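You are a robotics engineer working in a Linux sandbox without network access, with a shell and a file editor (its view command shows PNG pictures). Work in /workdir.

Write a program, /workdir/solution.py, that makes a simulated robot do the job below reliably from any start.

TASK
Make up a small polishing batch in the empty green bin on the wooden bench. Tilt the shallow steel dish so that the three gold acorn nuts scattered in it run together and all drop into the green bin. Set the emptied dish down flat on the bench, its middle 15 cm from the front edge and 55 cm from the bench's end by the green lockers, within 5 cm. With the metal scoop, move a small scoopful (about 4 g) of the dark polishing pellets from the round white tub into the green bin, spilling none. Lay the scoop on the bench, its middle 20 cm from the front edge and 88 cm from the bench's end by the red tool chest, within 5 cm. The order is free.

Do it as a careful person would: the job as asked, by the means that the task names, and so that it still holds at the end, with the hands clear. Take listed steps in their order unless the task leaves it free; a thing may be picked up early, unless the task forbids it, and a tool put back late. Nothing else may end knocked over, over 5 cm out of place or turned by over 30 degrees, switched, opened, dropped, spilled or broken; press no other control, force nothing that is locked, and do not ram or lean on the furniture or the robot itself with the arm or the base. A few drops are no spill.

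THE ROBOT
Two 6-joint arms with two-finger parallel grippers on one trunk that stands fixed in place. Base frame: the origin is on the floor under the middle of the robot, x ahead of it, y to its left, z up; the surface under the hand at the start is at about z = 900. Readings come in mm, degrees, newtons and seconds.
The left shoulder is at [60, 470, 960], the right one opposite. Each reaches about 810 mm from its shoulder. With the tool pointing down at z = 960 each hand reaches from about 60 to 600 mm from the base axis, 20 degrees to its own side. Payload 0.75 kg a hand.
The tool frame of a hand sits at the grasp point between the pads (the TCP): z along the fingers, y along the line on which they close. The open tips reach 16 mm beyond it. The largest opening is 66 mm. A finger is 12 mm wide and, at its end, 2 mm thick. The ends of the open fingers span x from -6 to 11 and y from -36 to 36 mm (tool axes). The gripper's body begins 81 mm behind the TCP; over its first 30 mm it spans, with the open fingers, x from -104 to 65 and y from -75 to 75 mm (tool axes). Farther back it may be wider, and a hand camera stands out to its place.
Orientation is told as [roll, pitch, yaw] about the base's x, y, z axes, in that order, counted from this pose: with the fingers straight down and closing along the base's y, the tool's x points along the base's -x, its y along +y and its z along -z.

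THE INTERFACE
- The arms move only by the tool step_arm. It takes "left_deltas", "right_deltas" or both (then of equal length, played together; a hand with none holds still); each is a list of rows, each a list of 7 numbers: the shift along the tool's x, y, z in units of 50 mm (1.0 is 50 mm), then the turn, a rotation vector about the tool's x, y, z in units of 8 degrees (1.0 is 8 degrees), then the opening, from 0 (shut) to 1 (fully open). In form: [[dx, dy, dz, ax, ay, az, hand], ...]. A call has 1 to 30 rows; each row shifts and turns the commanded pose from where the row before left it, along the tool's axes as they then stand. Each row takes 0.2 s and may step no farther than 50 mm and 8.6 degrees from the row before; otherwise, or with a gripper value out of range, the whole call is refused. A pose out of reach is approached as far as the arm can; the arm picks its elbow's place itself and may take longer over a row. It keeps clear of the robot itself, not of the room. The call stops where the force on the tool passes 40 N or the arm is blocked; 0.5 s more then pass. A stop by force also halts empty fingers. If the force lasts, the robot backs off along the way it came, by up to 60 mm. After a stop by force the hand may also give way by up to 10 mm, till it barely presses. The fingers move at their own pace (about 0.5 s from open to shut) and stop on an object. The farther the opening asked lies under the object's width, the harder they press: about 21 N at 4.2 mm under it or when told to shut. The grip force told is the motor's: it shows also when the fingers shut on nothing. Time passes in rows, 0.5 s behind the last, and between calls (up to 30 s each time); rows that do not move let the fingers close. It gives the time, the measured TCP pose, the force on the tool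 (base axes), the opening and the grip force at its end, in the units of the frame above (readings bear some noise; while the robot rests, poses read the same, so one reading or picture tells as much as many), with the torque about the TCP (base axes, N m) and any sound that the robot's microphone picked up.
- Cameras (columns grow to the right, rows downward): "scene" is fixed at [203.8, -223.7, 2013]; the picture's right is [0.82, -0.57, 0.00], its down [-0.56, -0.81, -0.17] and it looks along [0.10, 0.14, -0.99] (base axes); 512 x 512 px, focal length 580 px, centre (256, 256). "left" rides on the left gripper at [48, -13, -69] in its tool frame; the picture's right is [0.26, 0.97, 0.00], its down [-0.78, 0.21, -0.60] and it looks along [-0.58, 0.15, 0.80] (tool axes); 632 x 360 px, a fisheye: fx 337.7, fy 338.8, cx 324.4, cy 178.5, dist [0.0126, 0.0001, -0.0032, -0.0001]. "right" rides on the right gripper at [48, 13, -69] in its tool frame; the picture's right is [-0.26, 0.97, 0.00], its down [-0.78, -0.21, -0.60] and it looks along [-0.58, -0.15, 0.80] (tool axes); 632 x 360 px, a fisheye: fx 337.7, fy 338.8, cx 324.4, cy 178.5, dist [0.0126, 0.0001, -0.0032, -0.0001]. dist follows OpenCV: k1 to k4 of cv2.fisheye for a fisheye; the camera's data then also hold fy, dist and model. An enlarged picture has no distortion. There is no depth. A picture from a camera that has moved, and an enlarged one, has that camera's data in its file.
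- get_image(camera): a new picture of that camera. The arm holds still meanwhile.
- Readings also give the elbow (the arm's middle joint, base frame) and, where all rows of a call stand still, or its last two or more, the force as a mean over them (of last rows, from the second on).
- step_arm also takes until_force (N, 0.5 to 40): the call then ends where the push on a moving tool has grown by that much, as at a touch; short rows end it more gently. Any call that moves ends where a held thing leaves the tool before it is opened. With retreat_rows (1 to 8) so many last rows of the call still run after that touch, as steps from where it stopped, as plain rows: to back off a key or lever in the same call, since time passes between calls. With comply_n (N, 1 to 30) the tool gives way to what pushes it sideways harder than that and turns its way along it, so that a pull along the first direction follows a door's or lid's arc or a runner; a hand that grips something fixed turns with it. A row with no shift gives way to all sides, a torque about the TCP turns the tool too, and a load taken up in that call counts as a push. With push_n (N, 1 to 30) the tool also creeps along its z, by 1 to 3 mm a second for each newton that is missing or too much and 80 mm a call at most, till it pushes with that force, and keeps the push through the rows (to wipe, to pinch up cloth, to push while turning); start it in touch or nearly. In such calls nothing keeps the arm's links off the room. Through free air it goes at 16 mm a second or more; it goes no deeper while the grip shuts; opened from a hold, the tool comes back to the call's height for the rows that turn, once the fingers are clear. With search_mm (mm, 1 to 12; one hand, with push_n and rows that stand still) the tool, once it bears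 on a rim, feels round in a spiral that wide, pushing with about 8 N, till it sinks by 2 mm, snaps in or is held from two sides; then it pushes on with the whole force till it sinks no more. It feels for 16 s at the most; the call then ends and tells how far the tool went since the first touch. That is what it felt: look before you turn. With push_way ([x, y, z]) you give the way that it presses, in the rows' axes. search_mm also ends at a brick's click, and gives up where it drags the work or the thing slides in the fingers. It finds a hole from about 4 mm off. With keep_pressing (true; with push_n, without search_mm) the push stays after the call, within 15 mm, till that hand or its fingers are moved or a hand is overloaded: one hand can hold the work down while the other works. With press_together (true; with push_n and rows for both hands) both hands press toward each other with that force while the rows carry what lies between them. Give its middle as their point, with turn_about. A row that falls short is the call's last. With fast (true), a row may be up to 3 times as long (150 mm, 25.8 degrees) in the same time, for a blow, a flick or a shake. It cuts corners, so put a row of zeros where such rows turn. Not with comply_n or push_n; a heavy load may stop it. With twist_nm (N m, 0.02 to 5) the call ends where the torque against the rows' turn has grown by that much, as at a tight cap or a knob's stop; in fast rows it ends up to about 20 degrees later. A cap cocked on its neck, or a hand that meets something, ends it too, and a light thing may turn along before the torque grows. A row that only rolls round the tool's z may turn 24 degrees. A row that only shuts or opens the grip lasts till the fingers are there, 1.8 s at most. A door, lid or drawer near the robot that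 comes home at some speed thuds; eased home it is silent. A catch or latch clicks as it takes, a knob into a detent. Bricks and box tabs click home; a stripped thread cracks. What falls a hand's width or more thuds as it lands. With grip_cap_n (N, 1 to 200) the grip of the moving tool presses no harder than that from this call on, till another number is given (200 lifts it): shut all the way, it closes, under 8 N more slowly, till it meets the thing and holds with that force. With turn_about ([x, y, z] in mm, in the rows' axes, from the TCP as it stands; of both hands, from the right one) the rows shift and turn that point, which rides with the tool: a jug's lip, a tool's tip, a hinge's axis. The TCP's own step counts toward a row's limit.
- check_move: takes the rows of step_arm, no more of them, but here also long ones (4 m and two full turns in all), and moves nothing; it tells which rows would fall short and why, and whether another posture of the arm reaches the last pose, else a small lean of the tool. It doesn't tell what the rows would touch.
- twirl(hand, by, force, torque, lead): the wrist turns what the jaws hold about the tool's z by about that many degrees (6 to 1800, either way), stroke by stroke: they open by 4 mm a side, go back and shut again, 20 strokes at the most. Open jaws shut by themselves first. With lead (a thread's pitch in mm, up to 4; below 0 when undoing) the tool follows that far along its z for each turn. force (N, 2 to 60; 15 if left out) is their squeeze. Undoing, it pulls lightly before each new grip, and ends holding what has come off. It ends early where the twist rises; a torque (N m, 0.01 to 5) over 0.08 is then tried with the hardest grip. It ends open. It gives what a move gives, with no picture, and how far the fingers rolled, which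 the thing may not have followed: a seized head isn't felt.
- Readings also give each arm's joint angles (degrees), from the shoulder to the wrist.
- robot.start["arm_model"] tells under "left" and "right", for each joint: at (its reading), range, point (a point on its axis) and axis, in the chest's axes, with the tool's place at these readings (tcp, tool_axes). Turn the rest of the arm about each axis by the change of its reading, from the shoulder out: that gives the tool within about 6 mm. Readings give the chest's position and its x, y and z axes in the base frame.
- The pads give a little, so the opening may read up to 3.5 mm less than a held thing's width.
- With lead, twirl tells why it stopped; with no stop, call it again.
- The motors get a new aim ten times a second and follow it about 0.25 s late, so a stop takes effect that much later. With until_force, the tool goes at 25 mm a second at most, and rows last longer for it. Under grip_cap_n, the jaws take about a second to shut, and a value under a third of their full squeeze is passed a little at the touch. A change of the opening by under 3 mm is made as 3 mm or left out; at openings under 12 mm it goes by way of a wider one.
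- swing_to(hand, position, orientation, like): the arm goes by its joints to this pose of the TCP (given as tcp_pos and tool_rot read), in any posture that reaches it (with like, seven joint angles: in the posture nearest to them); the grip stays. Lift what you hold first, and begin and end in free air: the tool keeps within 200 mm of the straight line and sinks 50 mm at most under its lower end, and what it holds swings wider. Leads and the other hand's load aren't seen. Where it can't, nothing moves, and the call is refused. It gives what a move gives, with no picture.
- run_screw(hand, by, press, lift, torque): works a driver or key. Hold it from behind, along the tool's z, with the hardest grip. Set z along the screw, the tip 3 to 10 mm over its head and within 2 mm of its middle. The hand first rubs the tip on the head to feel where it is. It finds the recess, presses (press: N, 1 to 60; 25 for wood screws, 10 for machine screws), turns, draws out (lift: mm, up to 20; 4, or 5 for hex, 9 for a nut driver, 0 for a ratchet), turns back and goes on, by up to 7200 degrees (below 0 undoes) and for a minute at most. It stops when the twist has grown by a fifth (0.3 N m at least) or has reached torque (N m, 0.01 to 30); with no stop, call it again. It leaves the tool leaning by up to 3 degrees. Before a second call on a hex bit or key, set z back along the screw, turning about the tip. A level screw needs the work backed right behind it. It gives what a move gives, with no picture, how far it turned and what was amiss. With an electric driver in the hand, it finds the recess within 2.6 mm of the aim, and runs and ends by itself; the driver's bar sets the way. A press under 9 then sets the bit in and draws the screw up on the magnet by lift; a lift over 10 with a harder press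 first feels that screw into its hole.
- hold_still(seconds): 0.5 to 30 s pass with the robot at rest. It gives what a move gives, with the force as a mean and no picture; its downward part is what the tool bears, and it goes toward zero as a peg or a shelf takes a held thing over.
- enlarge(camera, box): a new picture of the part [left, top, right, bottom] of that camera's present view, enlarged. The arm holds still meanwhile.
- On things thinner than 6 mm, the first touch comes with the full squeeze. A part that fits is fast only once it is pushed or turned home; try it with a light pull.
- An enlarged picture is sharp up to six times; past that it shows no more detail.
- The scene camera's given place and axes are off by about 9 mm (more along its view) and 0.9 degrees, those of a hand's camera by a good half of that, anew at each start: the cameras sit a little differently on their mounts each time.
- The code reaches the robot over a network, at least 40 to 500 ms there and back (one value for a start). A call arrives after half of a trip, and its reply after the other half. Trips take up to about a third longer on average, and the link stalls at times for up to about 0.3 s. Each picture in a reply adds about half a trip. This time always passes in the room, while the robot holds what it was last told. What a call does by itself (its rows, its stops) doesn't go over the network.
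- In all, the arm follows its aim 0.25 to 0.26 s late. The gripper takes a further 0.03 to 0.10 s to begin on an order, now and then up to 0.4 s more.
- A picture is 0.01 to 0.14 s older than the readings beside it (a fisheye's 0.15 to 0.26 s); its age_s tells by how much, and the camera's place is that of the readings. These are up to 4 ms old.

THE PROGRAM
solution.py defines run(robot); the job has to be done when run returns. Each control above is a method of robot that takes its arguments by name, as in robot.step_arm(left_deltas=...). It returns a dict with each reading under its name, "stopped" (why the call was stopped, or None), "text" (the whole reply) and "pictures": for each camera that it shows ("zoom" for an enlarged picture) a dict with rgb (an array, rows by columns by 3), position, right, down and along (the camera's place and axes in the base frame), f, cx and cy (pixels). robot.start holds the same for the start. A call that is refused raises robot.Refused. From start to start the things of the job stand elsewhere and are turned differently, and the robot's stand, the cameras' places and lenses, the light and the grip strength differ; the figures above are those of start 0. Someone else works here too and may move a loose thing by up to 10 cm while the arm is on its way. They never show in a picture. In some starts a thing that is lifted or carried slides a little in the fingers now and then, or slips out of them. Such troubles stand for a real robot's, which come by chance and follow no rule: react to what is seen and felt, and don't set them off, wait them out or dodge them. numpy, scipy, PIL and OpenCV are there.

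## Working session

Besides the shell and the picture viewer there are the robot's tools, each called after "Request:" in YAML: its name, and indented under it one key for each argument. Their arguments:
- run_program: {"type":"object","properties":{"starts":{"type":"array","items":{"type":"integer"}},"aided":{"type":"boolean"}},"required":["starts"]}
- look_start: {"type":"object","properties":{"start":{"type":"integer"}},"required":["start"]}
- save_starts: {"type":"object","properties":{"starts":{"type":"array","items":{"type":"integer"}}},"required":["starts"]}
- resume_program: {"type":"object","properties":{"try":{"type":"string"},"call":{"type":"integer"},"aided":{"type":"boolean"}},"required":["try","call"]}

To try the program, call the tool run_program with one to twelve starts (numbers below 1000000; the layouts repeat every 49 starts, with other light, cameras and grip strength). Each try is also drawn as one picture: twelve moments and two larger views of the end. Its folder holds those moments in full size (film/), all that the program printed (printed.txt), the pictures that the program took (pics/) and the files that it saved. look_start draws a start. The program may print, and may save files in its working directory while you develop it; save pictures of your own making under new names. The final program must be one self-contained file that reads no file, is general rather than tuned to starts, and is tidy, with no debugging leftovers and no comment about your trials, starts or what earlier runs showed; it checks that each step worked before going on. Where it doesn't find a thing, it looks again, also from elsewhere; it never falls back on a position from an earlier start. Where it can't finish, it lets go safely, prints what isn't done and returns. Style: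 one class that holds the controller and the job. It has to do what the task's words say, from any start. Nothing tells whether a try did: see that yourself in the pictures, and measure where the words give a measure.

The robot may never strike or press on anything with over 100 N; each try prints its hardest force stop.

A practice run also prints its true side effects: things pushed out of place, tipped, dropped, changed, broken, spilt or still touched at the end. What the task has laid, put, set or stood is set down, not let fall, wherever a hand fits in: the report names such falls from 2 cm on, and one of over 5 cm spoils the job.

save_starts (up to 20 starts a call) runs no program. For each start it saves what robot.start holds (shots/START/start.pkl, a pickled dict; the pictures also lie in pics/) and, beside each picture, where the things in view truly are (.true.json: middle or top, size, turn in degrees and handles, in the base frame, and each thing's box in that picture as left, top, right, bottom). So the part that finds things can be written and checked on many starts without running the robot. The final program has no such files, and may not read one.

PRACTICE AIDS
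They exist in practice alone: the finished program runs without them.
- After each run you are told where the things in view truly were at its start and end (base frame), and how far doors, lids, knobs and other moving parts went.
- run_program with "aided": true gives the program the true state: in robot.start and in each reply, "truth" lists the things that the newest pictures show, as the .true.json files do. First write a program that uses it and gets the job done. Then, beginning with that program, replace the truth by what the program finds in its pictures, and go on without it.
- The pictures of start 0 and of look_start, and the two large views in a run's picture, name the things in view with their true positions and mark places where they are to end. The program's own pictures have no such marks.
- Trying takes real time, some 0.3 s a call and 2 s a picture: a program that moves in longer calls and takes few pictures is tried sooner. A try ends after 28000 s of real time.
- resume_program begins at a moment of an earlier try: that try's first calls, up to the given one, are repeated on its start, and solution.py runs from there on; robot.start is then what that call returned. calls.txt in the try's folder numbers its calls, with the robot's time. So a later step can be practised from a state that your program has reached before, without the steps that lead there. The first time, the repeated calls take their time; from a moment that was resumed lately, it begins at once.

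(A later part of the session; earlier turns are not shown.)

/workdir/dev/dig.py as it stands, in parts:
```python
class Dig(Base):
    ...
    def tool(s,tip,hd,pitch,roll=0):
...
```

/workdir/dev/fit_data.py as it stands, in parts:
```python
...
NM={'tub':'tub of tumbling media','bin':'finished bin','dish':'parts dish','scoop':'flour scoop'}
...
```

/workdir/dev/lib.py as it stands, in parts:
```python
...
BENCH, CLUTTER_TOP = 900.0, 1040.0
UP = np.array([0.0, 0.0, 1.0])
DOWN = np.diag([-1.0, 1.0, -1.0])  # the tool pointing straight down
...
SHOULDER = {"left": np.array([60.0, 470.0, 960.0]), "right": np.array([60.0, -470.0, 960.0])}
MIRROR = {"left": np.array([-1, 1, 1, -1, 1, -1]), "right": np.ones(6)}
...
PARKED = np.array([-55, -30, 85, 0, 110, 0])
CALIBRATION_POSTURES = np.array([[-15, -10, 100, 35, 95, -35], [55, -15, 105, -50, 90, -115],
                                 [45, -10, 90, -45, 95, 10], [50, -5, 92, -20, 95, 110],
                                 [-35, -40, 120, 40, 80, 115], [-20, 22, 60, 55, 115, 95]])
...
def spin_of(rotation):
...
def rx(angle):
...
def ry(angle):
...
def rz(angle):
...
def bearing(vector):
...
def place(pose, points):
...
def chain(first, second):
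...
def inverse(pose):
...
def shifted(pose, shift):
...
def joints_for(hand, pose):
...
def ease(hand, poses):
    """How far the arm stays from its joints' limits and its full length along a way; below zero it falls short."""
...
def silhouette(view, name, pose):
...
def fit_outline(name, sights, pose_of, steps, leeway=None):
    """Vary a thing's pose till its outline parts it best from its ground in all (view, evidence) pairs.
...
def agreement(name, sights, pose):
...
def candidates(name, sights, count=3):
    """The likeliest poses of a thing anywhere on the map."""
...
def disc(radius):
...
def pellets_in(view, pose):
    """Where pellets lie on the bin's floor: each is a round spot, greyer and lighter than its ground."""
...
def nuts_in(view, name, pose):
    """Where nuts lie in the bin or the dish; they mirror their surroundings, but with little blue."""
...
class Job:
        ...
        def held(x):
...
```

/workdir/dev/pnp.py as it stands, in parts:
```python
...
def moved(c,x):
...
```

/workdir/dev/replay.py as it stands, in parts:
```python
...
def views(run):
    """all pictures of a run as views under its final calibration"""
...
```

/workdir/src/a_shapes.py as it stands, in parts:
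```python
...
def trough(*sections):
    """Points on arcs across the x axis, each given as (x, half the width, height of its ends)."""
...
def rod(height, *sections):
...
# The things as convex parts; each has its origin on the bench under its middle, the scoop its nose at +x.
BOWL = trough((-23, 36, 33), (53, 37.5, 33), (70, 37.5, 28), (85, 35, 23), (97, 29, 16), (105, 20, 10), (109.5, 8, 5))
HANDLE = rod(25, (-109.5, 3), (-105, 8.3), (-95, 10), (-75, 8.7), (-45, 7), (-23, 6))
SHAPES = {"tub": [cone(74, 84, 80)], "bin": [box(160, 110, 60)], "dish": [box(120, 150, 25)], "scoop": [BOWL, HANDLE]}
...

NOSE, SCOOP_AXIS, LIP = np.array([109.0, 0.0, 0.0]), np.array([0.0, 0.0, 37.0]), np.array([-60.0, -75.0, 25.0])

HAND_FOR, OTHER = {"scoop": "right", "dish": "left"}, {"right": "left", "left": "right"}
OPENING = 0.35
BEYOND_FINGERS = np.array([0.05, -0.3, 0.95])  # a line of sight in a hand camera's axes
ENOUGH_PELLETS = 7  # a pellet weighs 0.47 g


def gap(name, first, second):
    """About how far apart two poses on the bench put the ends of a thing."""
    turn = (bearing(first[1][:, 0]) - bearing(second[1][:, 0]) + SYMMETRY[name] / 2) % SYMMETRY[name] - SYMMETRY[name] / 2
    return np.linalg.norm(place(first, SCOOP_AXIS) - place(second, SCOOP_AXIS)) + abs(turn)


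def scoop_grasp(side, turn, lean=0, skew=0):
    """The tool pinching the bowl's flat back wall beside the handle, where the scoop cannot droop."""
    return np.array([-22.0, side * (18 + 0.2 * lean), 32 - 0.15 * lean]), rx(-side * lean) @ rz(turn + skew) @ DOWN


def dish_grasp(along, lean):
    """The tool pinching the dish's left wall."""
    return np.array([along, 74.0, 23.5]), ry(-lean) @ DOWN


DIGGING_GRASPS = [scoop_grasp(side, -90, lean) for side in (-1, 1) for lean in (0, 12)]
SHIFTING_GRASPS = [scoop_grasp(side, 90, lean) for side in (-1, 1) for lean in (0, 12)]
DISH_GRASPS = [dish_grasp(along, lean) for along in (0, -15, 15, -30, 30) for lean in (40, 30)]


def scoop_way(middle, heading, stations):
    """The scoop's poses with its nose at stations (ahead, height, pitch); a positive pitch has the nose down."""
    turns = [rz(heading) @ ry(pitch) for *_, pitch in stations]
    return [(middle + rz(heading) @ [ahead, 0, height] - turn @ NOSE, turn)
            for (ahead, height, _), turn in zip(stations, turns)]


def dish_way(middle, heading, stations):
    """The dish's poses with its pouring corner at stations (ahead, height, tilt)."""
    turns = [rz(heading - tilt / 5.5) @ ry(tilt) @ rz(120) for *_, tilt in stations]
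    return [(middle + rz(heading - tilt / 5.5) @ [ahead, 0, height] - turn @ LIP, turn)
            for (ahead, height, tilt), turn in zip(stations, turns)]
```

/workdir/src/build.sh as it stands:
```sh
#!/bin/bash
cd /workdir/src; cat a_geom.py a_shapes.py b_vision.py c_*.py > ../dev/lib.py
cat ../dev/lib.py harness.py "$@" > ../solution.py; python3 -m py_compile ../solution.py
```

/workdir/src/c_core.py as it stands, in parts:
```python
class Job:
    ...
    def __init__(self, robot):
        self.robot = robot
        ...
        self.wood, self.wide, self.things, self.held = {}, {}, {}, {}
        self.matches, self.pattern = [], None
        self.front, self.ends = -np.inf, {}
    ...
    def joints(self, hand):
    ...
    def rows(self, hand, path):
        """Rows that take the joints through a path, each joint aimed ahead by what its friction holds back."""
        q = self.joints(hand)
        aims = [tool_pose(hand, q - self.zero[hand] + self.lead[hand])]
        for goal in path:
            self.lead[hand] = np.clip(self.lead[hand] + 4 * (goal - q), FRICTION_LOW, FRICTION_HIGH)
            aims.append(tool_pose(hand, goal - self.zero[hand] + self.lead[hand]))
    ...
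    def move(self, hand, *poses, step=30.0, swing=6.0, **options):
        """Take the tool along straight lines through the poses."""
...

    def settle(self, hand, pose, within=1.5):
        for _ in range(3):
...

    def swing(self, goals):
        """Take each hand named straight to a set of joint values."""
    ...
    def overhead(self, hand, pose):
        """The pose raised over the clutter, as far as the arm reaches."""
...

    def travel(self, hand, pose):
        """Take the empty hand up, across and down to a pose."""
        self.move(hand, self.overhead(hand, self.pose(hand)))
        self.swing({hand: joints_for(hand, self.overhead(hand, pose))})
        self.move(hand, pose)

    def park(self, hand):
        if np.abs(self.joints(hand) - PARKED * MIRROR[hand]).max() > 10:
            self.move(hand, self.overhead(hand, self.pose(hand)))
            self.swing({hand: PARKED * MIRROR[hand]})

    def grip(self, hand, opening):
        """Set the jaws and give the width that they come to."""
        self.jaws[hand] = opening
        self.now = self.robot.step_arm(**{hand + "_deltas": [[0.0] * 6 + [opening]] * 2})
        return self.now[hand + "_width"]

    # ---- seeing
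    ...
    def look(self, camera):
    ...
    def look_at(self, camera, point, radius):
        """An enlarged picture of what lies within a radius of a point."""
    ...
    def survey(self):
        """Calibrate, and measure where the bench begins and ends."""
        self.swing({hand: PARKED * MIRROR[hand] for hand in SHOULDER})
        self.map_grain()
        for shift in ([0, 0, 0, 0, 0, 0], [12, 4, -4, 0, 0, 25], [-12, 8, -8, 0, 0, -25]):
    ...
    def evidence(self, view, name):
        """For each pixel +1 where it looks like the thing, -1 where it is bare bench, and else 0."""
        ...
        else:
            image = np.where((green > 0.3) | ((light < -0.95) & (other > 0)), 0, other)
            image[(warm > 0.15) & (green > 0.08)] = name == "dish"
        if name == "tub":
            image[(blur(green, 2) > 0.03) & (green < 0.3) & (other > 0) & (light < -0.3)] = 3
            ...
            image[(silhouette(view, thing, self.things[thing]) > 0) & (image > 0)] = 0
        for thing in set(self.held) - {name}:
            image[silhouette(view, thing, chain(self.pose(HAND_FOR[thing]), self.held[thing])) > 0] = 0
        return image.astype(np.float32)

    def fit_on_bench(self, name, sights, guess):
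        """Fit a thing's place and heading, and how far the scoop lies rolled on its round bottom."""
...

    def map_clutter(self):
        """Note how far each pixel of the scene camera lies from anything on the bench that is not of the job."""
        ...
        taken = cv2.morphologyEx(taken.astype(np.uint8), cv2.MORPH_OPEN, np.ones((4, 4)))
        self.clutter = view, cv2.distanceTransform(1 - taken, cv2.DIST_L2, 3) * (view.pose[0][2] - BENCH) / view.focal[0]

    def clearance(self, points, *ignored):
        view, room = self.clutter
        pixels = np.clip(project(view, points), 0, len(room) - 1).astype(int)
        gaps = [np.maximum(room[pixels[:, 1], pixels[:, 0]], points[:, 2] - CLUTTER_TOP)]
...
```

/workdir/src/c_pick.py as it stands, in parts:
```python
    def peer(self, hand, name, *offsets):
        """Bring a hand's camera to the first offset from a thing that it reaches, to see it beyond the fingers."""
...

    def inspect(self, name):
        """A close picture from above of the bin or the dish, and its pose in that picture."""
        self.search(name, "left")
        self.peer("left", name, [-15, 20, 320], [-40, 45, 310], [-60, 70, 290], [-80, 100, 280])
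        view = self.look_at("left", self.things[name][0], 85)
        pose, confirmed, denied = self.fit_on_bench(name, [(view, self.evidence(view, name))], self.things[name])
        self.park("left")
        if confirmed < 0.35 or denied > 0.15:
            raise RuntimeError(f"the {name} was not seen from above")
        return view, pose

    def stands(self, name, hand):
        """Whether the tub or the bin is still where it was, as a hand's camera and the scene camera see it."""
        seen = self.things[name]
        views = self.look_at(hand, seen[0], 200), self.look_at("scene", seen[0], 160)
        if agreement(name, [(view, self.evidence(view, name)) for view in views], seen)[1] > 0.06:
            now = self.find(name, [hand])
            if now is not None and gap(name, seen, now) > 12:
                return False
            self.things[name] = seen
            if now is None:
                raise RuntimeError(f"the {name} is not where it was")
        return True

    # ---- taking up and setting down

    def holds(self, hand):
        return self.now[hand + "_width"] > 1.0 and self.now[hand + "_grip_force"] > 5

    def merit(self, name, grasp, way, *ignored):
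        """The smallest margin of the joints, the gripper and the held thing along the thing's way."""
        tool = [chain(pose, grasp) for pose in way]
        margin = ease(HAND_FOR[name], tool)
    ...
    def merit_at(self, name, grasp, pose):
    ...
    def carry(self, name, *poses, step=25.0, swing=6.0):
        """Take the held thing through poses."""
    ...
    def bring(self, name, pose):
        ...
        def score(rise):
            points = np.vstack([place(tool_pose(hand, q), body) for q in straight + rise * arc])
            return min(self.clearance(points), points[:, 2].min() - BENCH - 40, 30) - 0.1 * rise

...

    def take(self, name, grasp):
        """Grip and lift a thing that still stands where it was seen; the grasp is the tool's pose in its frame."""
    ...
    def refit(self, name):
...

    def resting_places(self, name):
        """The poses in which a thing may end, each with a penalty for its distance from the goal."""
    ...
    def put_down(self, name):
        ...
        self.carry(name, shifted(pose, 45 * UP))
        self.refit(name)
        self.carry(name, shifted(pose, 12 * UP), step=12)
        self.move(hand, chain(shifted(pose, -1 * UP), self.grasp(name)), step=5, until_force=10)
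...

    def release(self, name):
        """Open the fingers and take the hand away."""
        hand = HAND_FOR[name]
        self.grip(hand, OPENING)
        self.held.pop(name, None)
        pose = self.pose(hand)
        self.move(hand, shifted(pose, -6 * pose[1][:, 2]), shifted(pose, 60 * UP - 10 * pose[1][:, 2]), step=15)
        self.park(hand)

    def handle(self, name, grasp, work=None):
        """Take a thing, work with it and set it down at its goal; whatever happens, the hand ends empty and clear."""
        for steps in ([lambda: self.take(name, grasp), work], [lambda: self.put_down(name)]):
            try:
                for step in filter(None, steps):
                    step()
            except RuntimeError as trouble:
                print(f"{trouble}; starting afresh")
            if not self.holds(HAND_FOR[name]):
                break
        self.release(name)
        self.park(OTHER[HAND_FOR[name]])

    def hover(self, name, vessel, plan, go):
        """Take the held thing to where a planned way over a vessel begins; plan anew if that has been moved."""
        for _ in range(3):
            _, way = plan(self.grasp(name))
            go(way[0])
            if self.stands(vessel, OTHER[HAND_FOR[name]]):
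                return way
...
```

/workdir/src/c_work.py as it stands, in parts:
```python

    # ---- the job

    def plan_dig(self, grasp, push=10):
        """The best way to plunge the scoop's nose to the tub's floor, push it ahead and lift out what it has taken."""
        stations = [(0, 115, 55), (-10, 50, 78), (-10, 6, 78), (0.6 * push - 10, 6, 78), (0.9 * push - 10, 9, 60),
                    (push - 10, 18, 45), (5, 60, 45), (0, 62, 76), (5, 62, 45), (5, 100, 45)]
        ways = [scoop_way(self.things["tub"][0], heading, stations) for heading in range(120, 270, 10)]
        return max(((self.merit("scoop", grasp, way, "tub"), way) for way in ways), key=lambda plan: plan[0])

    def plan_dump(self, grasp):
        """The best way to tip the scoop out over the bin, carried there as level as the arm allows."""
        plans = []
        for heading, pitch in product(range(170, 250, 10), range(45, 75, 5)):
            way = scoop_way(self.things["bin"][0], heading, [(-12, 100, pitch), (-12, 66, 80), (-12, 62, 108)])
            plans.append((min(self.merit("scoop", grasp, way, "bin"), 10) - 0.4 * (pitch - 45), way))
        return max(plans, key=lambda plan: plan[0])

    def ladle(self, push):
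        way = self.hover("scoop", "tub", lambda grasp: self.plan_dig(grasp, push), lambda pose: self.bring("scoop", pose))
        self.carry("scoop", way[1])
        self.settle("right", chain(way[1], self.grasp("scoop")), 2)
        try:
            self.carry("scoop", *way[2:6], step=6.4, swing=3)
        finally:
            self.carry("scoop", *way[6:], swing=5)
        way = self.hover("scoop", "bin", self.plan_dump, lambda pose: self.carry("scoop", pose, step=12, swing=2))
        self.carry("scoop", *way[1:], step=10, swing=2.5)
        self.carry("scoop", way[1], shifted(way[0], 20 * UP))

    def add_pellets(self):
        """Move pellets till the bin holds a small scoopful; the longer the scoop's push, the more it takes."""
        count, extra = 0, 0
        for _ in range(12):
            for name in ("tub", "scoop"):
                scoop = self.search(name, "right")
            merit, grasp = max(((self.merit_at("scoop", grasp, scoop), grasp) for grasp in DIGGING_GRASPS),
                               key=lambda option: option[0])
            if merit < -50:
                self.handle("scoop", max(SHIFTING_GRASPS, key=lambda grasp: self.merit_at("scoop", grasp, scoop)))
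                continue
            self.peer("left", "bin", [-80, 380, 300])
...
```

```bash
cd /workdir/src; python3 - <<'EOF'
import re
s=open('a_shapes.py').read()
s=s.replace("BOWL = trough((-23, 36, 33), (53, 37.5, 33), (70, 37.5, 28), (85, 35, 23), (97, 29, 16), (105, 20, 10), (109.5, 8, 5))",
"BOWL = trough((-23, 35.5, 33), (15, 37.7, 33), (53, 38, 33), (70, 37.3, 28), (85, 36, 22), (97, 30.4, 15),\n              (105, 20.6, 11), (109.5, 11, 7))")
s=s.replace("HANDLE = rod(25, (-109.5, 3), (-105, 8.3), (-95, 10), (-75, 8.7), (-45, 7), (-23, 6))","HANDLE = rod(24.7, (-109.5, 7), (-105, 9), (-95, 10), (-75, 9), (-45, 7.2), (-23, 5.7))")
open('a_shapes.py','w').write(s)
s=open('c_core.py').read()
s=s.replace("""            image = np.where((green > 0.3) | ((light < -0.95) & (other > 0)), 0, other)
            image[(warm > 0.15) & (green > 0.08)] = name == "dish"
""","""            image = np.where((green > 0.3) | (light < -0.95), 0, other)
            image[(warm > 0.15) & (green > 0.08)] = name == "dish"
        image[(light < -0.95) & (image < 0)] = 0
""")
open('c_core.py','w').write(s)
EOF
./build.sh x10.py; cd ../dev; cat > k10.py <<'EOF'
# in-hand refit on logged own-camera pictures
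from replay import *
import sys,glob,os,gc,lib
from fit_data import tpose,NM
for run in sys.argv[2:]:
    j,V,D=views(run); name=sys.argv[1]; h=HAND_FOR[name]; j.things={}; j.held={}
    for v in V:
        if v.camera==h and not v.zoom and v.now[h+'_grip_force']>5 and v.now[h+'_width']>1 and v.i<260:
            t=v.tr.get(NM[name],[None])[0]; tool=v.tool[h]
            if t is None: continue
            if name=='scoop':
                hp=place(inverse(tool),t['handles'][0]); G=[(np.array([-22.,s*(18+.2*l),32-.15*l]),rx(-s*l)@rz(a)@DOWN) for s in(-1,1) for l in(0,) for a in(-90,90)]
                g=min(G,key=lambda g:np.linalg.norm(place(inverse(g),[-66,0,25])-hp)); terr=hp-place(inverse(g),[-66,0,25])
            else:
                hp=place(inverse(tool),t['centre']); g=min(DISH_GRASPS,key=lambda g:np.linalg.norm(place(inverse(g),[0,0,12.5])-hp)); terr=hp-place(inverse(g),[0,0,12.5])
            h0=inverse(g); held=lambda x:chain((np.array([x[0],0,x[1]]),ry(x[2])),h0); e=j.evidence(v,name)
            p,c,d=fit_outline(name,[(v,e)],lambda x:chain(tool,held(x)),[3,5,6],np.array([8,15,15]))
            ch=chain(chain(inverse(tool),p),g); a0=agreement(name,[(v,e)],chain(tool,h0))
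            print(run[4:],v.i,'z',round(tool[0][2]-900),'fit',ch[0][[0,2]].round().astype(int),round(spin_of(ch[1])[1]),'%.2f %.2f'%(c,d),'nominal %.2f %.2f'%a0,'true',terr.round().astype(int),'tilt',t['tilt'],'believed',round(np.degrees(np.arccos((chain(tool,h0)[1]@rx(10.5*(name=='scoop')))[2,2]))),round(np.degrees(np.arccos((p[1]@rx(10.5*(name=='scoop')))[2,2]))))
    del j,V,D; gc.collect()
EOF
python3 k10.py scoop 029_start16 029_start24 029_start6 029_start7 029_start33;  python3 k10.py dish 029_start16 029_start24 029_start6 029_start7 026_start0 026_start9
```

```text
start16 112 z 243 fit [3 0] 1 0.03 0.00 nominal 0.02 0.00 true [-1 -2  6] tilt 57 believed 59 59
start16 120 z 214 fit [ 5 -4] -8 0.19 0.00 nominal 0.09 0.00 true [-1  1  7] tilt 50 believed 53 51
start16 125 z 75 fit [ 6 -4] -4 0.36 0.00 nominal 0.19 0.00 true [ 6 -5  4] tilt 12 believed 23 19
start24 57 z 240 fit [ 1 -2] -3 0.11 0.00 nominal 0.11 0.00 true [ 0 -6  8] tilt 56 believed 58 58
start24 68 z 223 fit [0 2] -13 0.11 0.00 nominal 0.10 0.00 true [ 7 -6  3] tilt 56 believed 59 56
start24 74 z 80 fit [3 0] -7 0.39 0.00 nominal 0.35 0.00 true [-1  5  5] tilt 7 believed 22 15
start24 107 z 244 fit [5 8] -11 0.21 0.00 nominal 0.08 0.00 true [ 3 -5  7] tilt 56 believed 56 57
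start24 115 z 218 fit [5 6] -9 0.28 0.00 nominal 0.11 0.01 true [ 7 -7  2] tilt 46 believed 45 46
start24 120 z 80 fit [5 7] -2 0.47 0.01 nominal 0.15 0.02 true [2 6 6] tilt 3 believed 2 4
start24 154 z 244 fit [0 3] 0 0.18 0.00 nominal 0.17 0.00 true [-1 -5  7] tilt 56 believed 56 56
start24 165 z 218 fit [-3  7] 1 0.18 0.00 nominal 0.13 0.00 true [ 6 -5  3] tilt 51 believed 50 51
start24 170 z 82 fit [0 3] 4 0.44 0.00 nominal 0.38 0.02 true [-1  5  3] tilt 14 believed 10 14
start6 61 z 246 fit [0 6] -1 0.03 0.00 nominal 0.02 0.01 true [-2  1 -9] tilt 66 believed 59 59
start6 69 z 234 fit [1 2] 10 0.02 0.00 nominal 0.01 0.01 true [ -3   0 -10] tilt 75 believed 72 74
start6 75 z 75 fit [-2  4] 14 0.28 0.00 nominal 0.25 0.05 true [ 2 -4 -6] tilt 41 believed 22 36
start6 111 z 246 fit [-2 -1] 4 0.05 0.00 nominal 0.07 0.00 true [ 0  2 -5] tilt 57 believed 57 58
start6 121 z 233 fit [0 0] -2 0.02 0.00 nominal 0.02 0.00 true [-2  0 -5] tilt 71 believed 71 71
start6 127 z 77 fit [2 1] -4 0.30 0.00 nominal 0.25 0.00 true [ 4 -5 -2] tilt 12 believed 10 6
start6 164 z 246 fit [ 3 -4] 0 0.08 0.00 nominal 0.06 0.00 true [ 0  1 -2] tilt 56 believed 56 56
start6 174 z 234 fit [ 2 -2] 0 0.02 0.00 nominal 0.02 0.00 true [-1  0 -2] tilt 70 believed 70 70
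start6 180 z 77 fit [2 5] -6 0.31 0.00 nominal 0.23 0.00 true [ 5 -4  1] tilt 3 believed 11 5
start7 78 z 242 fit [1 6] -5 0.07 0.00 nominal 0.04 0.00 true [ 4 -3  0] tilt 55 believed 56 56
start7 85 z 228 fit [3 8] -2 0.02 0.00 nominal 0.02 0.00 true [ 5 -4  2] tilt 60 believed 61 61
start7 91 z 80 fit [4 0] -5 0.39 0.00 nominal 0.24 0.01 true [ 4 -3  1] tilt 2 believed 10 5
start7 126 z 242 fit [-2 10] -7 0.05 0.00 nominal 0.03 0.00 true [ 5 -2  3] tilt 55 believed 57 56
start7 133 z 230 fit [-4 12] -8 0.02 0.00 nominal 0.03 0.00 true [ 4 -4  2] tilt 60 believed 61 60
start7 139 z 82 fit [4 8] -10 0.42 0.00 nominal 0.22 0.24 true [ 4 -3 12] tilt 13 believed 10 1
start33 57 z 74 fit [ 1 -2] 3 0.31 0.02 nominal 0.29 0.01 true [1 2 3] tilt 16 believed 23 20
start33 86 z 246 fit [ 1 14] 3 0.04 0.00 nominal 0.07 0.00 true [1 1 1] tilt 56 believed 56 57
start33 96 z 233 fit [ 0 17] -3 0.03 0.00 nominal 0.04 0.00 true [-1  0  1] tilt 65 believed 66 65
start33 101 z 81 fit [2 3] -7 0.32 0.00 nominal 0.26 0.00 true [ 2 -3  3] tilt 6 believed 10 3
start33 133 z 244 fit [ 1 10] 7 0.03 0.00 nominal 0.06 0.00 true [ 1  1 -2] tilt 57 believed 57 58
start33 143 z 232 fit [ 0 16] -3 0.03 0.00 nominal 0.04 0.00 true [ 0  0 -2] tilt 66 believed 66 65
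start33 148 z 81 fit [2 0] -3 0.30 0.00 nominal 0.26 0.00 true [ 3 -3 -1] tilt 11 believed 10 7
start33 185 z 244 fit [-1 15] -2 0.05 0.00 nominal 0.05 0.00 true [ 0  1 -2] tilt 57 believed 56 56
start33 194 z 236 fit [-1 11] 7 0.04 0.00 nominal 0.02 0.00 true [ 0  0 -1] tilt 66 believed 66 67
start33 199 z 81 fit [0 4] -3 0.29 0.00 nominal 0.26 0.00 true [ 1 -3  1] tilt 13 believed 11 8
start33 232 z 246 fit [ 2 16] -3 0.05 0.00 nominal 0.05 0.00 true [ 1  1 -2] tilt 57 believed 56 56
start33 240 z 233 fit [-1 18] -1 0.04 0.00 nominal 0.03 0.00 true [ 0  0 -1] tilt 66 believed 66 66
start33 245 z 79 fit [1 4] -1 0.29 0.00 nominal 0.25 0.00 true [ 2 -3  0] tilt 11 believed 11 10
start16 189 z 124 fit [3 1] 1 0.11 0.03 nominal 0.11 0.09 true [ 1 -4  7] tilt 3 believed 0 0
start16 195 z 70 fit [ 3 -4] 2 0.12 0.00 nominal 0.11 0.00 true [-1 -2  6] tilt 4 believed 0 2
start24 208 z 122 fit [-5  8] 12 0.08 0.03 nominal 0.02 0.00 true [ 0 -2  2] tilt 2 believed 11 1
start24 214 z 70 fit [0 5] 4 0.09 0.08 nominal 0.09 0.02 true [ 0 -2 10] tilt 3 believed 10 6
start6 224 z 123 fit [ 2 -3] 5 0.11 0.06 nominal 0.02 0.01 true [ 0 -6  0] tilt 1 believed 1 4
start6 234 z 72 fit [ 0 -5] 11 0.12 0.05 nominal 0.02 0.00 true [-1 -5  1] tilt 1 believed 11 1
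start7 179 z 123 fit [-3  7] 5 0.10 0.02 nominal 0.11 0.03 true [1 1 0] tilt 2 believed 0 4
start7 185 z 69 fit [-3 20] 11 0.07 0.01 nominal 0.10 0.05 true [5 1 4] tilt 1 believed 1 11
start0 113 z 69 fit [0 5] 3 0.14 0.00 nominal 0.12 0.01 true [2 3 4] tilt 1 believed 0 3
start9 174 z 72 fit [ 1 -3] 11 0.12 0.00 nominal 0.04 0.00 true [-3 -4  2] tilt 1 believed 10 1
```

```bash
cd /workdir/src; mkdir -p old/v29; cp *.py old/v29/; python3 - <<'EOF'
s=open('a_shapes.py').read()
a=s.index('NOSE, SCOOP_AXIS')
s=s[:a]+'''NOSE, SCOOP_AXIS, LIP = np.array([109.0, 0.0, 0.0]), np.array([0.0, 0.0, 37.0]), np.array([-60.0, -75.0, 25.0])

HAND_FOR, OTHER = {"scoop": "right", "dish": "left"}, {"right": "left", "left": "right"}
OPENING = {"scoop": 0.35, "dish": 0.45}
FINGER_TIP = np.array([4.0, 0.0, 16.0])
BEYOND_FINGERS = np.array([0.05, -0.3, 0.95])  # a line of sight in a hand camera's axes
ENOUGH_PELLETS = 7  # a pellet weighs 0.47 g


def scoop_grasp(side, turn, lean):
    """The tool pinching the bowl's flat back wall beside the handle, where the scoop cannot droop."""
    rotation = rx(-side * lean) @ rz(turn) @ DOWN
    return np.array([-22.0, 18.5 * side, 17.0]) - rotation @ FINGER_TIP, rotation


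def dish_grasp(along, lean):
    """The tool pinching the dish's left wall."""
    return np.array([along, 74.0, 23.5]), ry(-lean) @ DOWN


DIGGING_GRASPS = [scoop_grasp(side, -90, lean) for side in (-1, 1) for lean in (0, 12)]
SHIFTING_GRASPS = [scoop_grasp(side, 90, lean) for side in (1, -1) for lean in (0, 12)]
DISH_GRASPS = [dish_grasp(along, lean) for along in (0, -15, 15, -30, 30) for lean in (40, 30)]


def scoop_way(middle, heading, stations):
    """The scoop's poses with its nose at stations (ahead, height, pitch); a positive pitch has the nose down."""
    turns = [rz(heading) @ ry(pitch) for *_, pitch in stations]
    return [(middle + rz(heading) @ [ahead, 0, height] - turn @ NOSE, turn)
            for (ahead, height, _), turn in zip(stations, turns)]


def dish_way(middle, heading, stations):
    """The dish's poses at stations (height of its pouring corner, tilt), with the row of nuts aimed at a middle."""
    way = []
    for height, tilt in stations:
        facing = rz(heading + (110 - tilt) / 5.5)
        turn = facing @ ry(tilt) @ rz(120)
        way.append((middle + facing @ [-34, -24, height] - turn @ LIP, turn))
    return way


'''
open('a_shapes.py','w').write(s)

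s=open('c_core.py').read()
def rep(a,b):
    global s
    assert s.count(a)==1,a
    s=s.replace(a,b)
def cut(a,b,new):
    global s
    i=s.index(a); k=s.index(b,i); s=s[:i]+new+s[k:]
rep("self.matches, self.pattern = [], None","self.matches, self.watched, self.pattern, self.clutter = [], [], None, None")
rep('''        for goal in path:
            self.lead''','''        before_last = [q, *path][-2]
        for goal in [*path[:-1], *(before_last + share * (path[-1] - before_last) for share in (0.55, 0.85, 1))]:
            self.lead''')
rep('"""Rows that take the joints through a path, each joint aimed ahead by what its friction holds back."""','"""Rows that ease the joints through a path, each joint aimed ahead by what its friction holds back."""')
cut("    def settle(","    def swing(","")
cut("    def travel(","    def grip(",'''    def travel(self, hand, pose):
        """Take the empty hand up, across and down to a pose."""
        if not (self.move(hand, self.overhead(hand, self.pose(hand)))
                and self.swing({hand: joints_for(hand, self.overhead(hand, pose))}) and self.move(hand, pose)):
            raise RuntimeError(f"the {hand} arm was stopped on its way")

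    def park(self):
        """Take both hands out of the scene camera's view of the bench."""
        for _ in range(3):
            away = [hand for hand in SHOULDER if np.abs(self.joints(hand) - PARKED * MIRROR[hand]).max() > 10]
            for hand in away:
                if self.pose(hand)[0][2] < 1090:
                    self.move(hand, self.overhead(hand, self.pose(hand)))
            if not away or self.swing({hand: PARKED * MIRROR[hand] for hand in away}):
                return

''')
s=s.replace("        self.swing({hand: PARKED * MIRROR[hand] for hand in SHOULDER})\n","        self.park()\n")
cut("        for thing in set(self.held) - {name}:","        return image.astype",'''        for thing in set(self.held) - {name}:
            hidden = silhouette(view, thing, chain(self.pose(HAND_FOR[thing]), self.held[thing]))
            image[cv2.dilate(hidden, disc(8)) > 0] = 0
''')
cut("    def fit_on_bench(","    def map_clutter(",'''    def fit_on_bench(self, name, sights, guess, close=False):
        """Fit a thing's place and heading; from close by also the scoop's height and roll on its round bottom."""
        def pose_of(x):
            dx, dy, turn, dz, roll = np.pad(x, (0, 5 - len(x)))
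            rotation = rz(bearing(guess[1][:, 0]) + turn) @ rx(roll)
            return np.append(guess[0][:2] + [dx, dy], BENCH + dz) + SCOOP_AXIS - rotation @ SCOOP_AXIS, rotation

        sights = [(view, np.minimum(image, 1)) for view, image in sights]
        count = 5 if close else 2 if name == "tub" else 3
        return fit_outline(name, sights, pose_of, [6, 6, 5, 4, 15][:count], np.array([200, 200, 200, 5, 20])[:count])

    def find(self, name, *hands):
        """Look for a thing with the scene camera and the hands' cameras: where it was, then all over the bench."""
        def guesses():
            if name in self.things:
                yield self.things[name]
            view = self.look("scene")
            sights = [(view, self.evidence(view, name))] + from_hands
            fits = [self.fit_on_bench(name, sights, guess) for guess in candidates(name, sights)]
            for pose, *_ in sorted(fits, key=lambda fit: 3 * fit[2] - fit[1])[:2]:
                if self.clutter is None or self.clearance(pose[0][None], *SHAPES) > 10:
                    yield pose

        from_hands = [(view, self.evidence(view, name)) for view in map(self.look, hands)]
        for guess in guesses():
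            view = self.look_at("scene", guess[0], 160)
            pose, confirmed, denied = self.fit_on_bench(name, [(view, self.evidence(view, name))] + from_hands, guess)
            if confirmed > 0.58 and denied < 0.17:
                self.things[name] = pose
                return True
        return False

    def search(self, name):
        """Find a thing with the hands out of the way, if need be with a hand's camera from several places."""
        self.park()
        if not self.find(name):
            hand = "left" if name in ("dish", "bin") else "right"
            found = any(self.swing({hand: posture * MIRROR[hand]}) and self.find(name, hand)
                        for posture in CALIBRATION_POSTURES)
            self.park()
            if not found:
                raise RuntimeError(f"the {name} was not found")
        return self.things[name]

''')
rep('''        self.clutter = view, cv2.distanceTransform(1 - taken, cv2.DIST_L2, 3) * (view.pose[0][2] - BENCH) / view.focal[0]
''','''        mm_per_pixel = (view.pose[0][2] - BENCH) / view.focal[0]
        self.clutter = view, cv2.distanceTransform(1 - taken, cv2.DIST_L2, 3) * mm_per_pixel
''')
rep('''    def clearance(self, points, *ignored):
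''','''    def clearance(self, points, *ignored):
        """How far some points stay from the clutter and from the things of the job."""
''')
open('c_core.py','w').write(s.rstrip('\n')+'\n')

s=open('c_pick.py').read()
cut("    def inspect(","    # ---- taking up",'''    def inspect(self, name):
        """A close picture from above of the bin or the dish, and its pose in that picture."""
        for offset in ([-15, 20, 320], [-40, 0, 340], [0, 45, 300]):
            self.search(name)
            self.peer("left", name, *(offset + k * np.array([-22, 26, -13]) for k in range(4)))
            view = self.look_at("left", self.things[name][0], 85)
            pose, confirmed, denied = self.fit_on_bench(name, [(view, self.evidence(view, name))], self.things[name])
            self.park()
            if confirmed > 0.35 and denied < 0.2 and np.linalg.norm(pose[0] - self.things[name][0]) < 25:
                return view, pose
        raise RuntimeError(f"the {name} was not seen from above")

    def watch(self, hand):
        """Turn the idle hand's camera on the work, and keep its picture and the scene camera's for comparing."""
        self.peer(hand, "bin", [-80, 380 * np.sign(SHOULDER[hand][1]), 300])
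        self.watched = [self.look("scene"), self.look(hand)]

    def stands(self, name):
        """Whether a thing still stands in its place; if it has been moved, bare bench shows where it was."""
        for before in self.watched:
            body = (silhouette(before, name, self.things[name]) > 0) & (self.evidence(before, name) > 0.5)
            bare = self.evidence(self.look(before.camera), name) < -0.5
            if np.sum(body & bare) > 0.1 * body.sum() + 30:
                self.find(name, self.watched[1].camera)
                return False
        return True

    def check_stands(self, name):
        if not self.stands(name):
            raise RuntimeError(f"the {name} has been moved")

''')
cut("    def take(","    def resting_places(",'''    def sight_scoop(self, grasp):
        """The scoop's pose as the camera of the hand that is to take it sees it from close by."""
        seen = self.things["scoop"]
        lookouts = [chain(seen, ([-15, 0, 33] - distance * grasp[1][:, 2], grasp[1])) for distance in (85, 70, 55)]
        self.travel("right", max(lookouts, key=lambda pose: min(ease("right", [pose]), 3)))
        view = self.look("right")
        pose, confirmed, denied = self.fit_on_bench("scoop", [(view, self.evidence(view, "scoop"))], seen, close=True)
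        if confirmed < 0.35 or denied > 0.12 or np.linalg.norm(pose[0] - seen[0]) > 30:
            raise RuntimeError("the scoop has been moved")
        return pose

    def refit_scoop(self):
        """Measure how the scoop sits between the fingers, in whose plane it may slide and turn, if it shows there."""
        def pose_of(x):
            return chain(tool, chain((np.array([x[0], 0, x[1]]), ry(x[2])), self.held["scoop"]))

        view, tool = self.look("right"), self.pose("right")
        pose, confirmed, denied = fit_outline("scoop", [(view, self.evidence(view, "scoop"))], pose_of, [3, 5, 8],
                                              np.array([8, 12, 20]))
        if confirmed < 0.15 or denied > 0.15:
            return False
        self.held["scoop"] = chain(inverse(tool), pose)
        return True

    def take(self, name, grasp):
        """Grip and lift a thing; the grasp is the tool's pose in the thing's frame."""
        hand = HAND_FOR[name]
        self.jaws[hand] = OPENING[name]
        if name == "scoop":
            pose = self.sight_scoop(grasp)
        else:
            pose = self.things[name]
            self.travel(hand, chain(pose, shifted(grasp, 60 * UP)))
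        for height in (40, 24, 10, 0):
            if not self.move(hand, chain(pose, shifted(grasp, height * UP)), step=15):
                raise RuntimeError(f"the fingers met something at the {name}")
            if height == 40:
                self.check_stands(name)
        self.grip(hand, 0.0)
        self.held[name] = inverse(grasp)
        if not (self.holds(hand) and (self.refit_scoop() if name == "scoop" else self.stands(name))):
            del self.held[name]
            raise RuntimeError(f"the {name} was not gripped as planned")
        self.carry(name, shifted(pose, 15 * UP), step=8)
        self.carry(name, shifted(pose, 100 * UP))

''')
rep('''        self.refit(name)
''','''        if name == "scoop":
            self.refit_scoop()
''')
rep("min(self.clearance(points), points","min(self.clearance(points, name), points")
i=s.index("    def release(")
s=s[:i]+'''    def release(self, name):
        """Open the fingers and take the hand away."""
        hand = HAND_FOR[name]
        self.grip(hand, OPENING[name])
        self.held.pop(name, None)
        pose = self.pose(hand)
        self.move(hand, shifted(pose, -6 * pose[1][:, 2]), shifted(pose, 60 * UP - 10 * pose[1][:, 2]), step=15)
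        self.park()

    def attempt(self, step, *arguments):
        """Run a step and tell whether it came to its end."""
        try:
            step(*arguments)
        except (RuntimeError, self.robot.Refused) as trouble:
            print(f"Interrupted: {trouble}")
            return False
        return True

    def handle(self, name, grasp, *work):
        """Take a thing, work with it and set it down at its goal; whatever happens, the hand ends empty and clear."""
        self.watch(OTHER[HAND_FOR[name]])
        if self.attempt(self.take, name, grasp) and work:
            self.attempt(*work)
        for _ in range(3):
            if name not in self.held or not self.holds(HAND_FOR[name]) or self.attempt(self.put_down, name):
                break
        self.release(name)
'''
open('c_pick.py','w').write(s)

open('c_work.py','w').write('''
    # ---- the job

    def plan_dig(self, grasp, push):
        """The best way to plunge the scoop's nose to the tub's floor, push it ahead and lift out what it has taken."""
        stations = [(0, 115, 55), (-10, 62, 78), (-10, 45, 78), (-10, 6, 78), (0.6 * push - 10, 6, 78),
                    (0.9 * push - 10, 9, 60), (push - 10, 18, 45), (5, 60, 45), (0, 62, 76), (5, 62, 45), (5, 100, 45)]
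        ways = [scoop_way(self.things["tub"][0], heading, stations) for heading in range(120, 270, 10)]
        return max(ways, key=lambda way: self.merit("scoop", grasp, way, "tub"))

    def plan_tipping(self, grasp, vessel):
        """The best way to tip the scoop out over a vessel, carried there as level as the arm allows."""
        def way(heading, pitch):
            stations = [(-25, rim + 40, pitch), (-32, rim + 8, 80), (-32, rim + 6, 108)]
            return scoop_way(self.things[vessel][0], heading, stations)

        rim = SHAPES[vessel][0][:, 2].max()
        return way(*max(product(range(170, 260, 10), range(45, 75, 5)),
                        key=lambda plan: min(self.merit("scoop", grasp, way(*plan), vessel), 10) - 0.4 * plan[1]))

    def tip_scoop(self, vessel):
        """Empty the scoop into a vessel, unless that has been moved."""
        way = self.plan_tipping(self.grasp("scoop"), vessel)
        self.carry("scoop", way[0], step=12, swing=2)
        if not self.stands(vessel):
            return False
        self.carry("scoop", *way[1:], step=10, swing=2.5)
        self.carry("scoop", way[1], shifted(way[0], 20 * UP))
        return True

    def ladle(self, push):
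        way = self.plan_dig(self.grasp("scoop"), push)
        self.bring("scoop", way[0])
        self.check_stands("tub")
        self.carry("scoop", way[1])
        self.carry("scoop", way[2])
        self.attempt(lambda: self.carry("scoop", *way[3:7], step=6.4, swing=3))
        self.carry("scoop", *way[7:], swing=5)
        if not self.tip_scoop("bin"):
            self.carry("scoop", shifted(way[-1], 20 * UP), step=12, swing=2)
            self.tip_scoop("tub")

    def add_pellets(self):
        """Move pellets till the bin holds a small scoopful; the longer the scoop's push, the more it takes."""
        count, extra = len(pellets_in(*self.inspect("bin"))), 0
        for _ in range(10):
            if count >= ENOUGH_PELLETS:
                return
            self.search("tub")
            scoop = self.search("scoop")
            grasp = max(DIGGING_GRASPS, key=lambda grasp: min(self.merit_at("scoop", grasp, scoop), 12))
            if self.merit_at("scoop", grasp, scoop) < -50:
                self.handle("scoop", max(SHIFTING_GRASPS, key=lambda grasp: self.merit_at("scoop", grasp, scoop)))
                continue
            self.dug = False
            self.handle("scoop", grasp, self.ladle, min(max(18 - 2.6 * count, 2) + extra, 22))
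            before, count = count, len(pellets_in(*self.inspect("bin")))
            extra = 0 if count > before else min(extra + 3, 9)
        if count < ENOUGH_PELLETS:
            raise RuntimeError(f"the bin holds only {count} pellets")

    def plan_pour(self, grasp):
        """The best way to tilt the dish over one corner, in which the nuts gather, across the bin; and its merit."""
        middle, turn = self.things["bin"]
        plans = []
        for heading in range(-90, -185, -10):
            way = dish_way(middle, heading, [(120, 0), (85, 60), (67, 90), (65, 120)])
            askew = abs((heading - bearing(turn[:, 0])) % 180 - 90)
            plans.append((min(self.merit("dish", grasp, way, "bin"), 8) - 0.1 * askew, way))
        return max(plans, key=lambda plan: plan[0])

    def pour(self):
        _, way = self.plan_pour(self.grasp("dish"))
        self.carry("dish", way[0], step=20, swing=4)
        self.check_stands("bin")
        self.carry("dish", *way[1:3], swing=4)
        self.carry("dish", way[3], swing=1.5)
        self.carry("dish", *way[2::-1], swing=8)

    def add_nuts(self):
        """Pour from the dish till it is empty."""
        def score(grasp):
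            room = np.linalg.norm((nuts - grasp[0] - [5, -12, 0])[:, :2], axis=1).min() - 24
            return min(self.merit_at("dish", grasp, dish), self.plan_pour(grasp)[0], room) - 0.05 * abs(grasp[0][0])

        for _ in range(6):
            view, dish = self.inspect("dish")
            nuts = nuts_in(view, "dish", dish)
            if not len(nuts):
                break
            self.things["dish"] = dish
            self.search("bin")
            self.handle("dish", max(DISH_GRASPS, key=score), self.pour)
        view, pose = self.inspect("bin")
        if len(nuts_in(view, "bin", pose)) < 3:
            raise RuntimeError("not all three nuts are seen in the bin")

    def tidy(self, name):
        """See that a thing lies at its goal, and else take it there."""
        for _ in range(4):
            pose = self.search(name)
            if np.linalg.norm((pose[0] - self.goal(name))[:2]) < 36:
                return
            grasps = DISH_GRASPS if name == "dish" else DIGGING_GRASPS + SHIFTING_GRASPS
            self.handle(name, max(grasps, key=lambda grasp: self.merit_at(name, grasp, pose)))
        raise RuntimeError(f"the {name} is not at its goal")

    def prepare(self):
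        self.survey()
        for name in SHAPES:
            self.search(name)
        self.map_clutter()

    def do(self):
        if not self.attempt(self.prepare):
            print("Not done: the whole job")
            return
        steps = {"moving the pellets": [self.add_pellets], "pouring the nuts": [self.add_nuts],
                 "laying the scoop in its place": [self.tidy, "scoop"],
                 "setting the dish in its place": [self.tidy, "dish"]}
        for title, step in steps.items():
            if not self.attempt(*step):
                print(f"Not done: {title}")
'''.replace("            self.dug = False\n",""))
EOF
./build.sh x10.py; awk 'length>120{print FILENAME": "FNR}' a_*.py b_*.py c_*.py; grep -n "self.things" c_pick.py | head -30
```

```text
4:        middle, turn = self.things[name]
17:            view = self.look_at("left", self.things[name][0], 85)
18:            pose, confirmed, denied = self.fit_on_bench(name, [(view, self.evidence(view, name))], self.things[name])
20:            if confirmed > 0.35 and denied < 0.2 and np.linalg.norm(pose[0] - self.things[name][0]) < 25:
32:            body = (silhouette(before, name, self.things[name]) > 0) & (self.evidence(before, name) > 0.5)
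90:        seen = self.things["scoop"]
119:            pose = self.things[name]
160:        self.things[name] = pose
```

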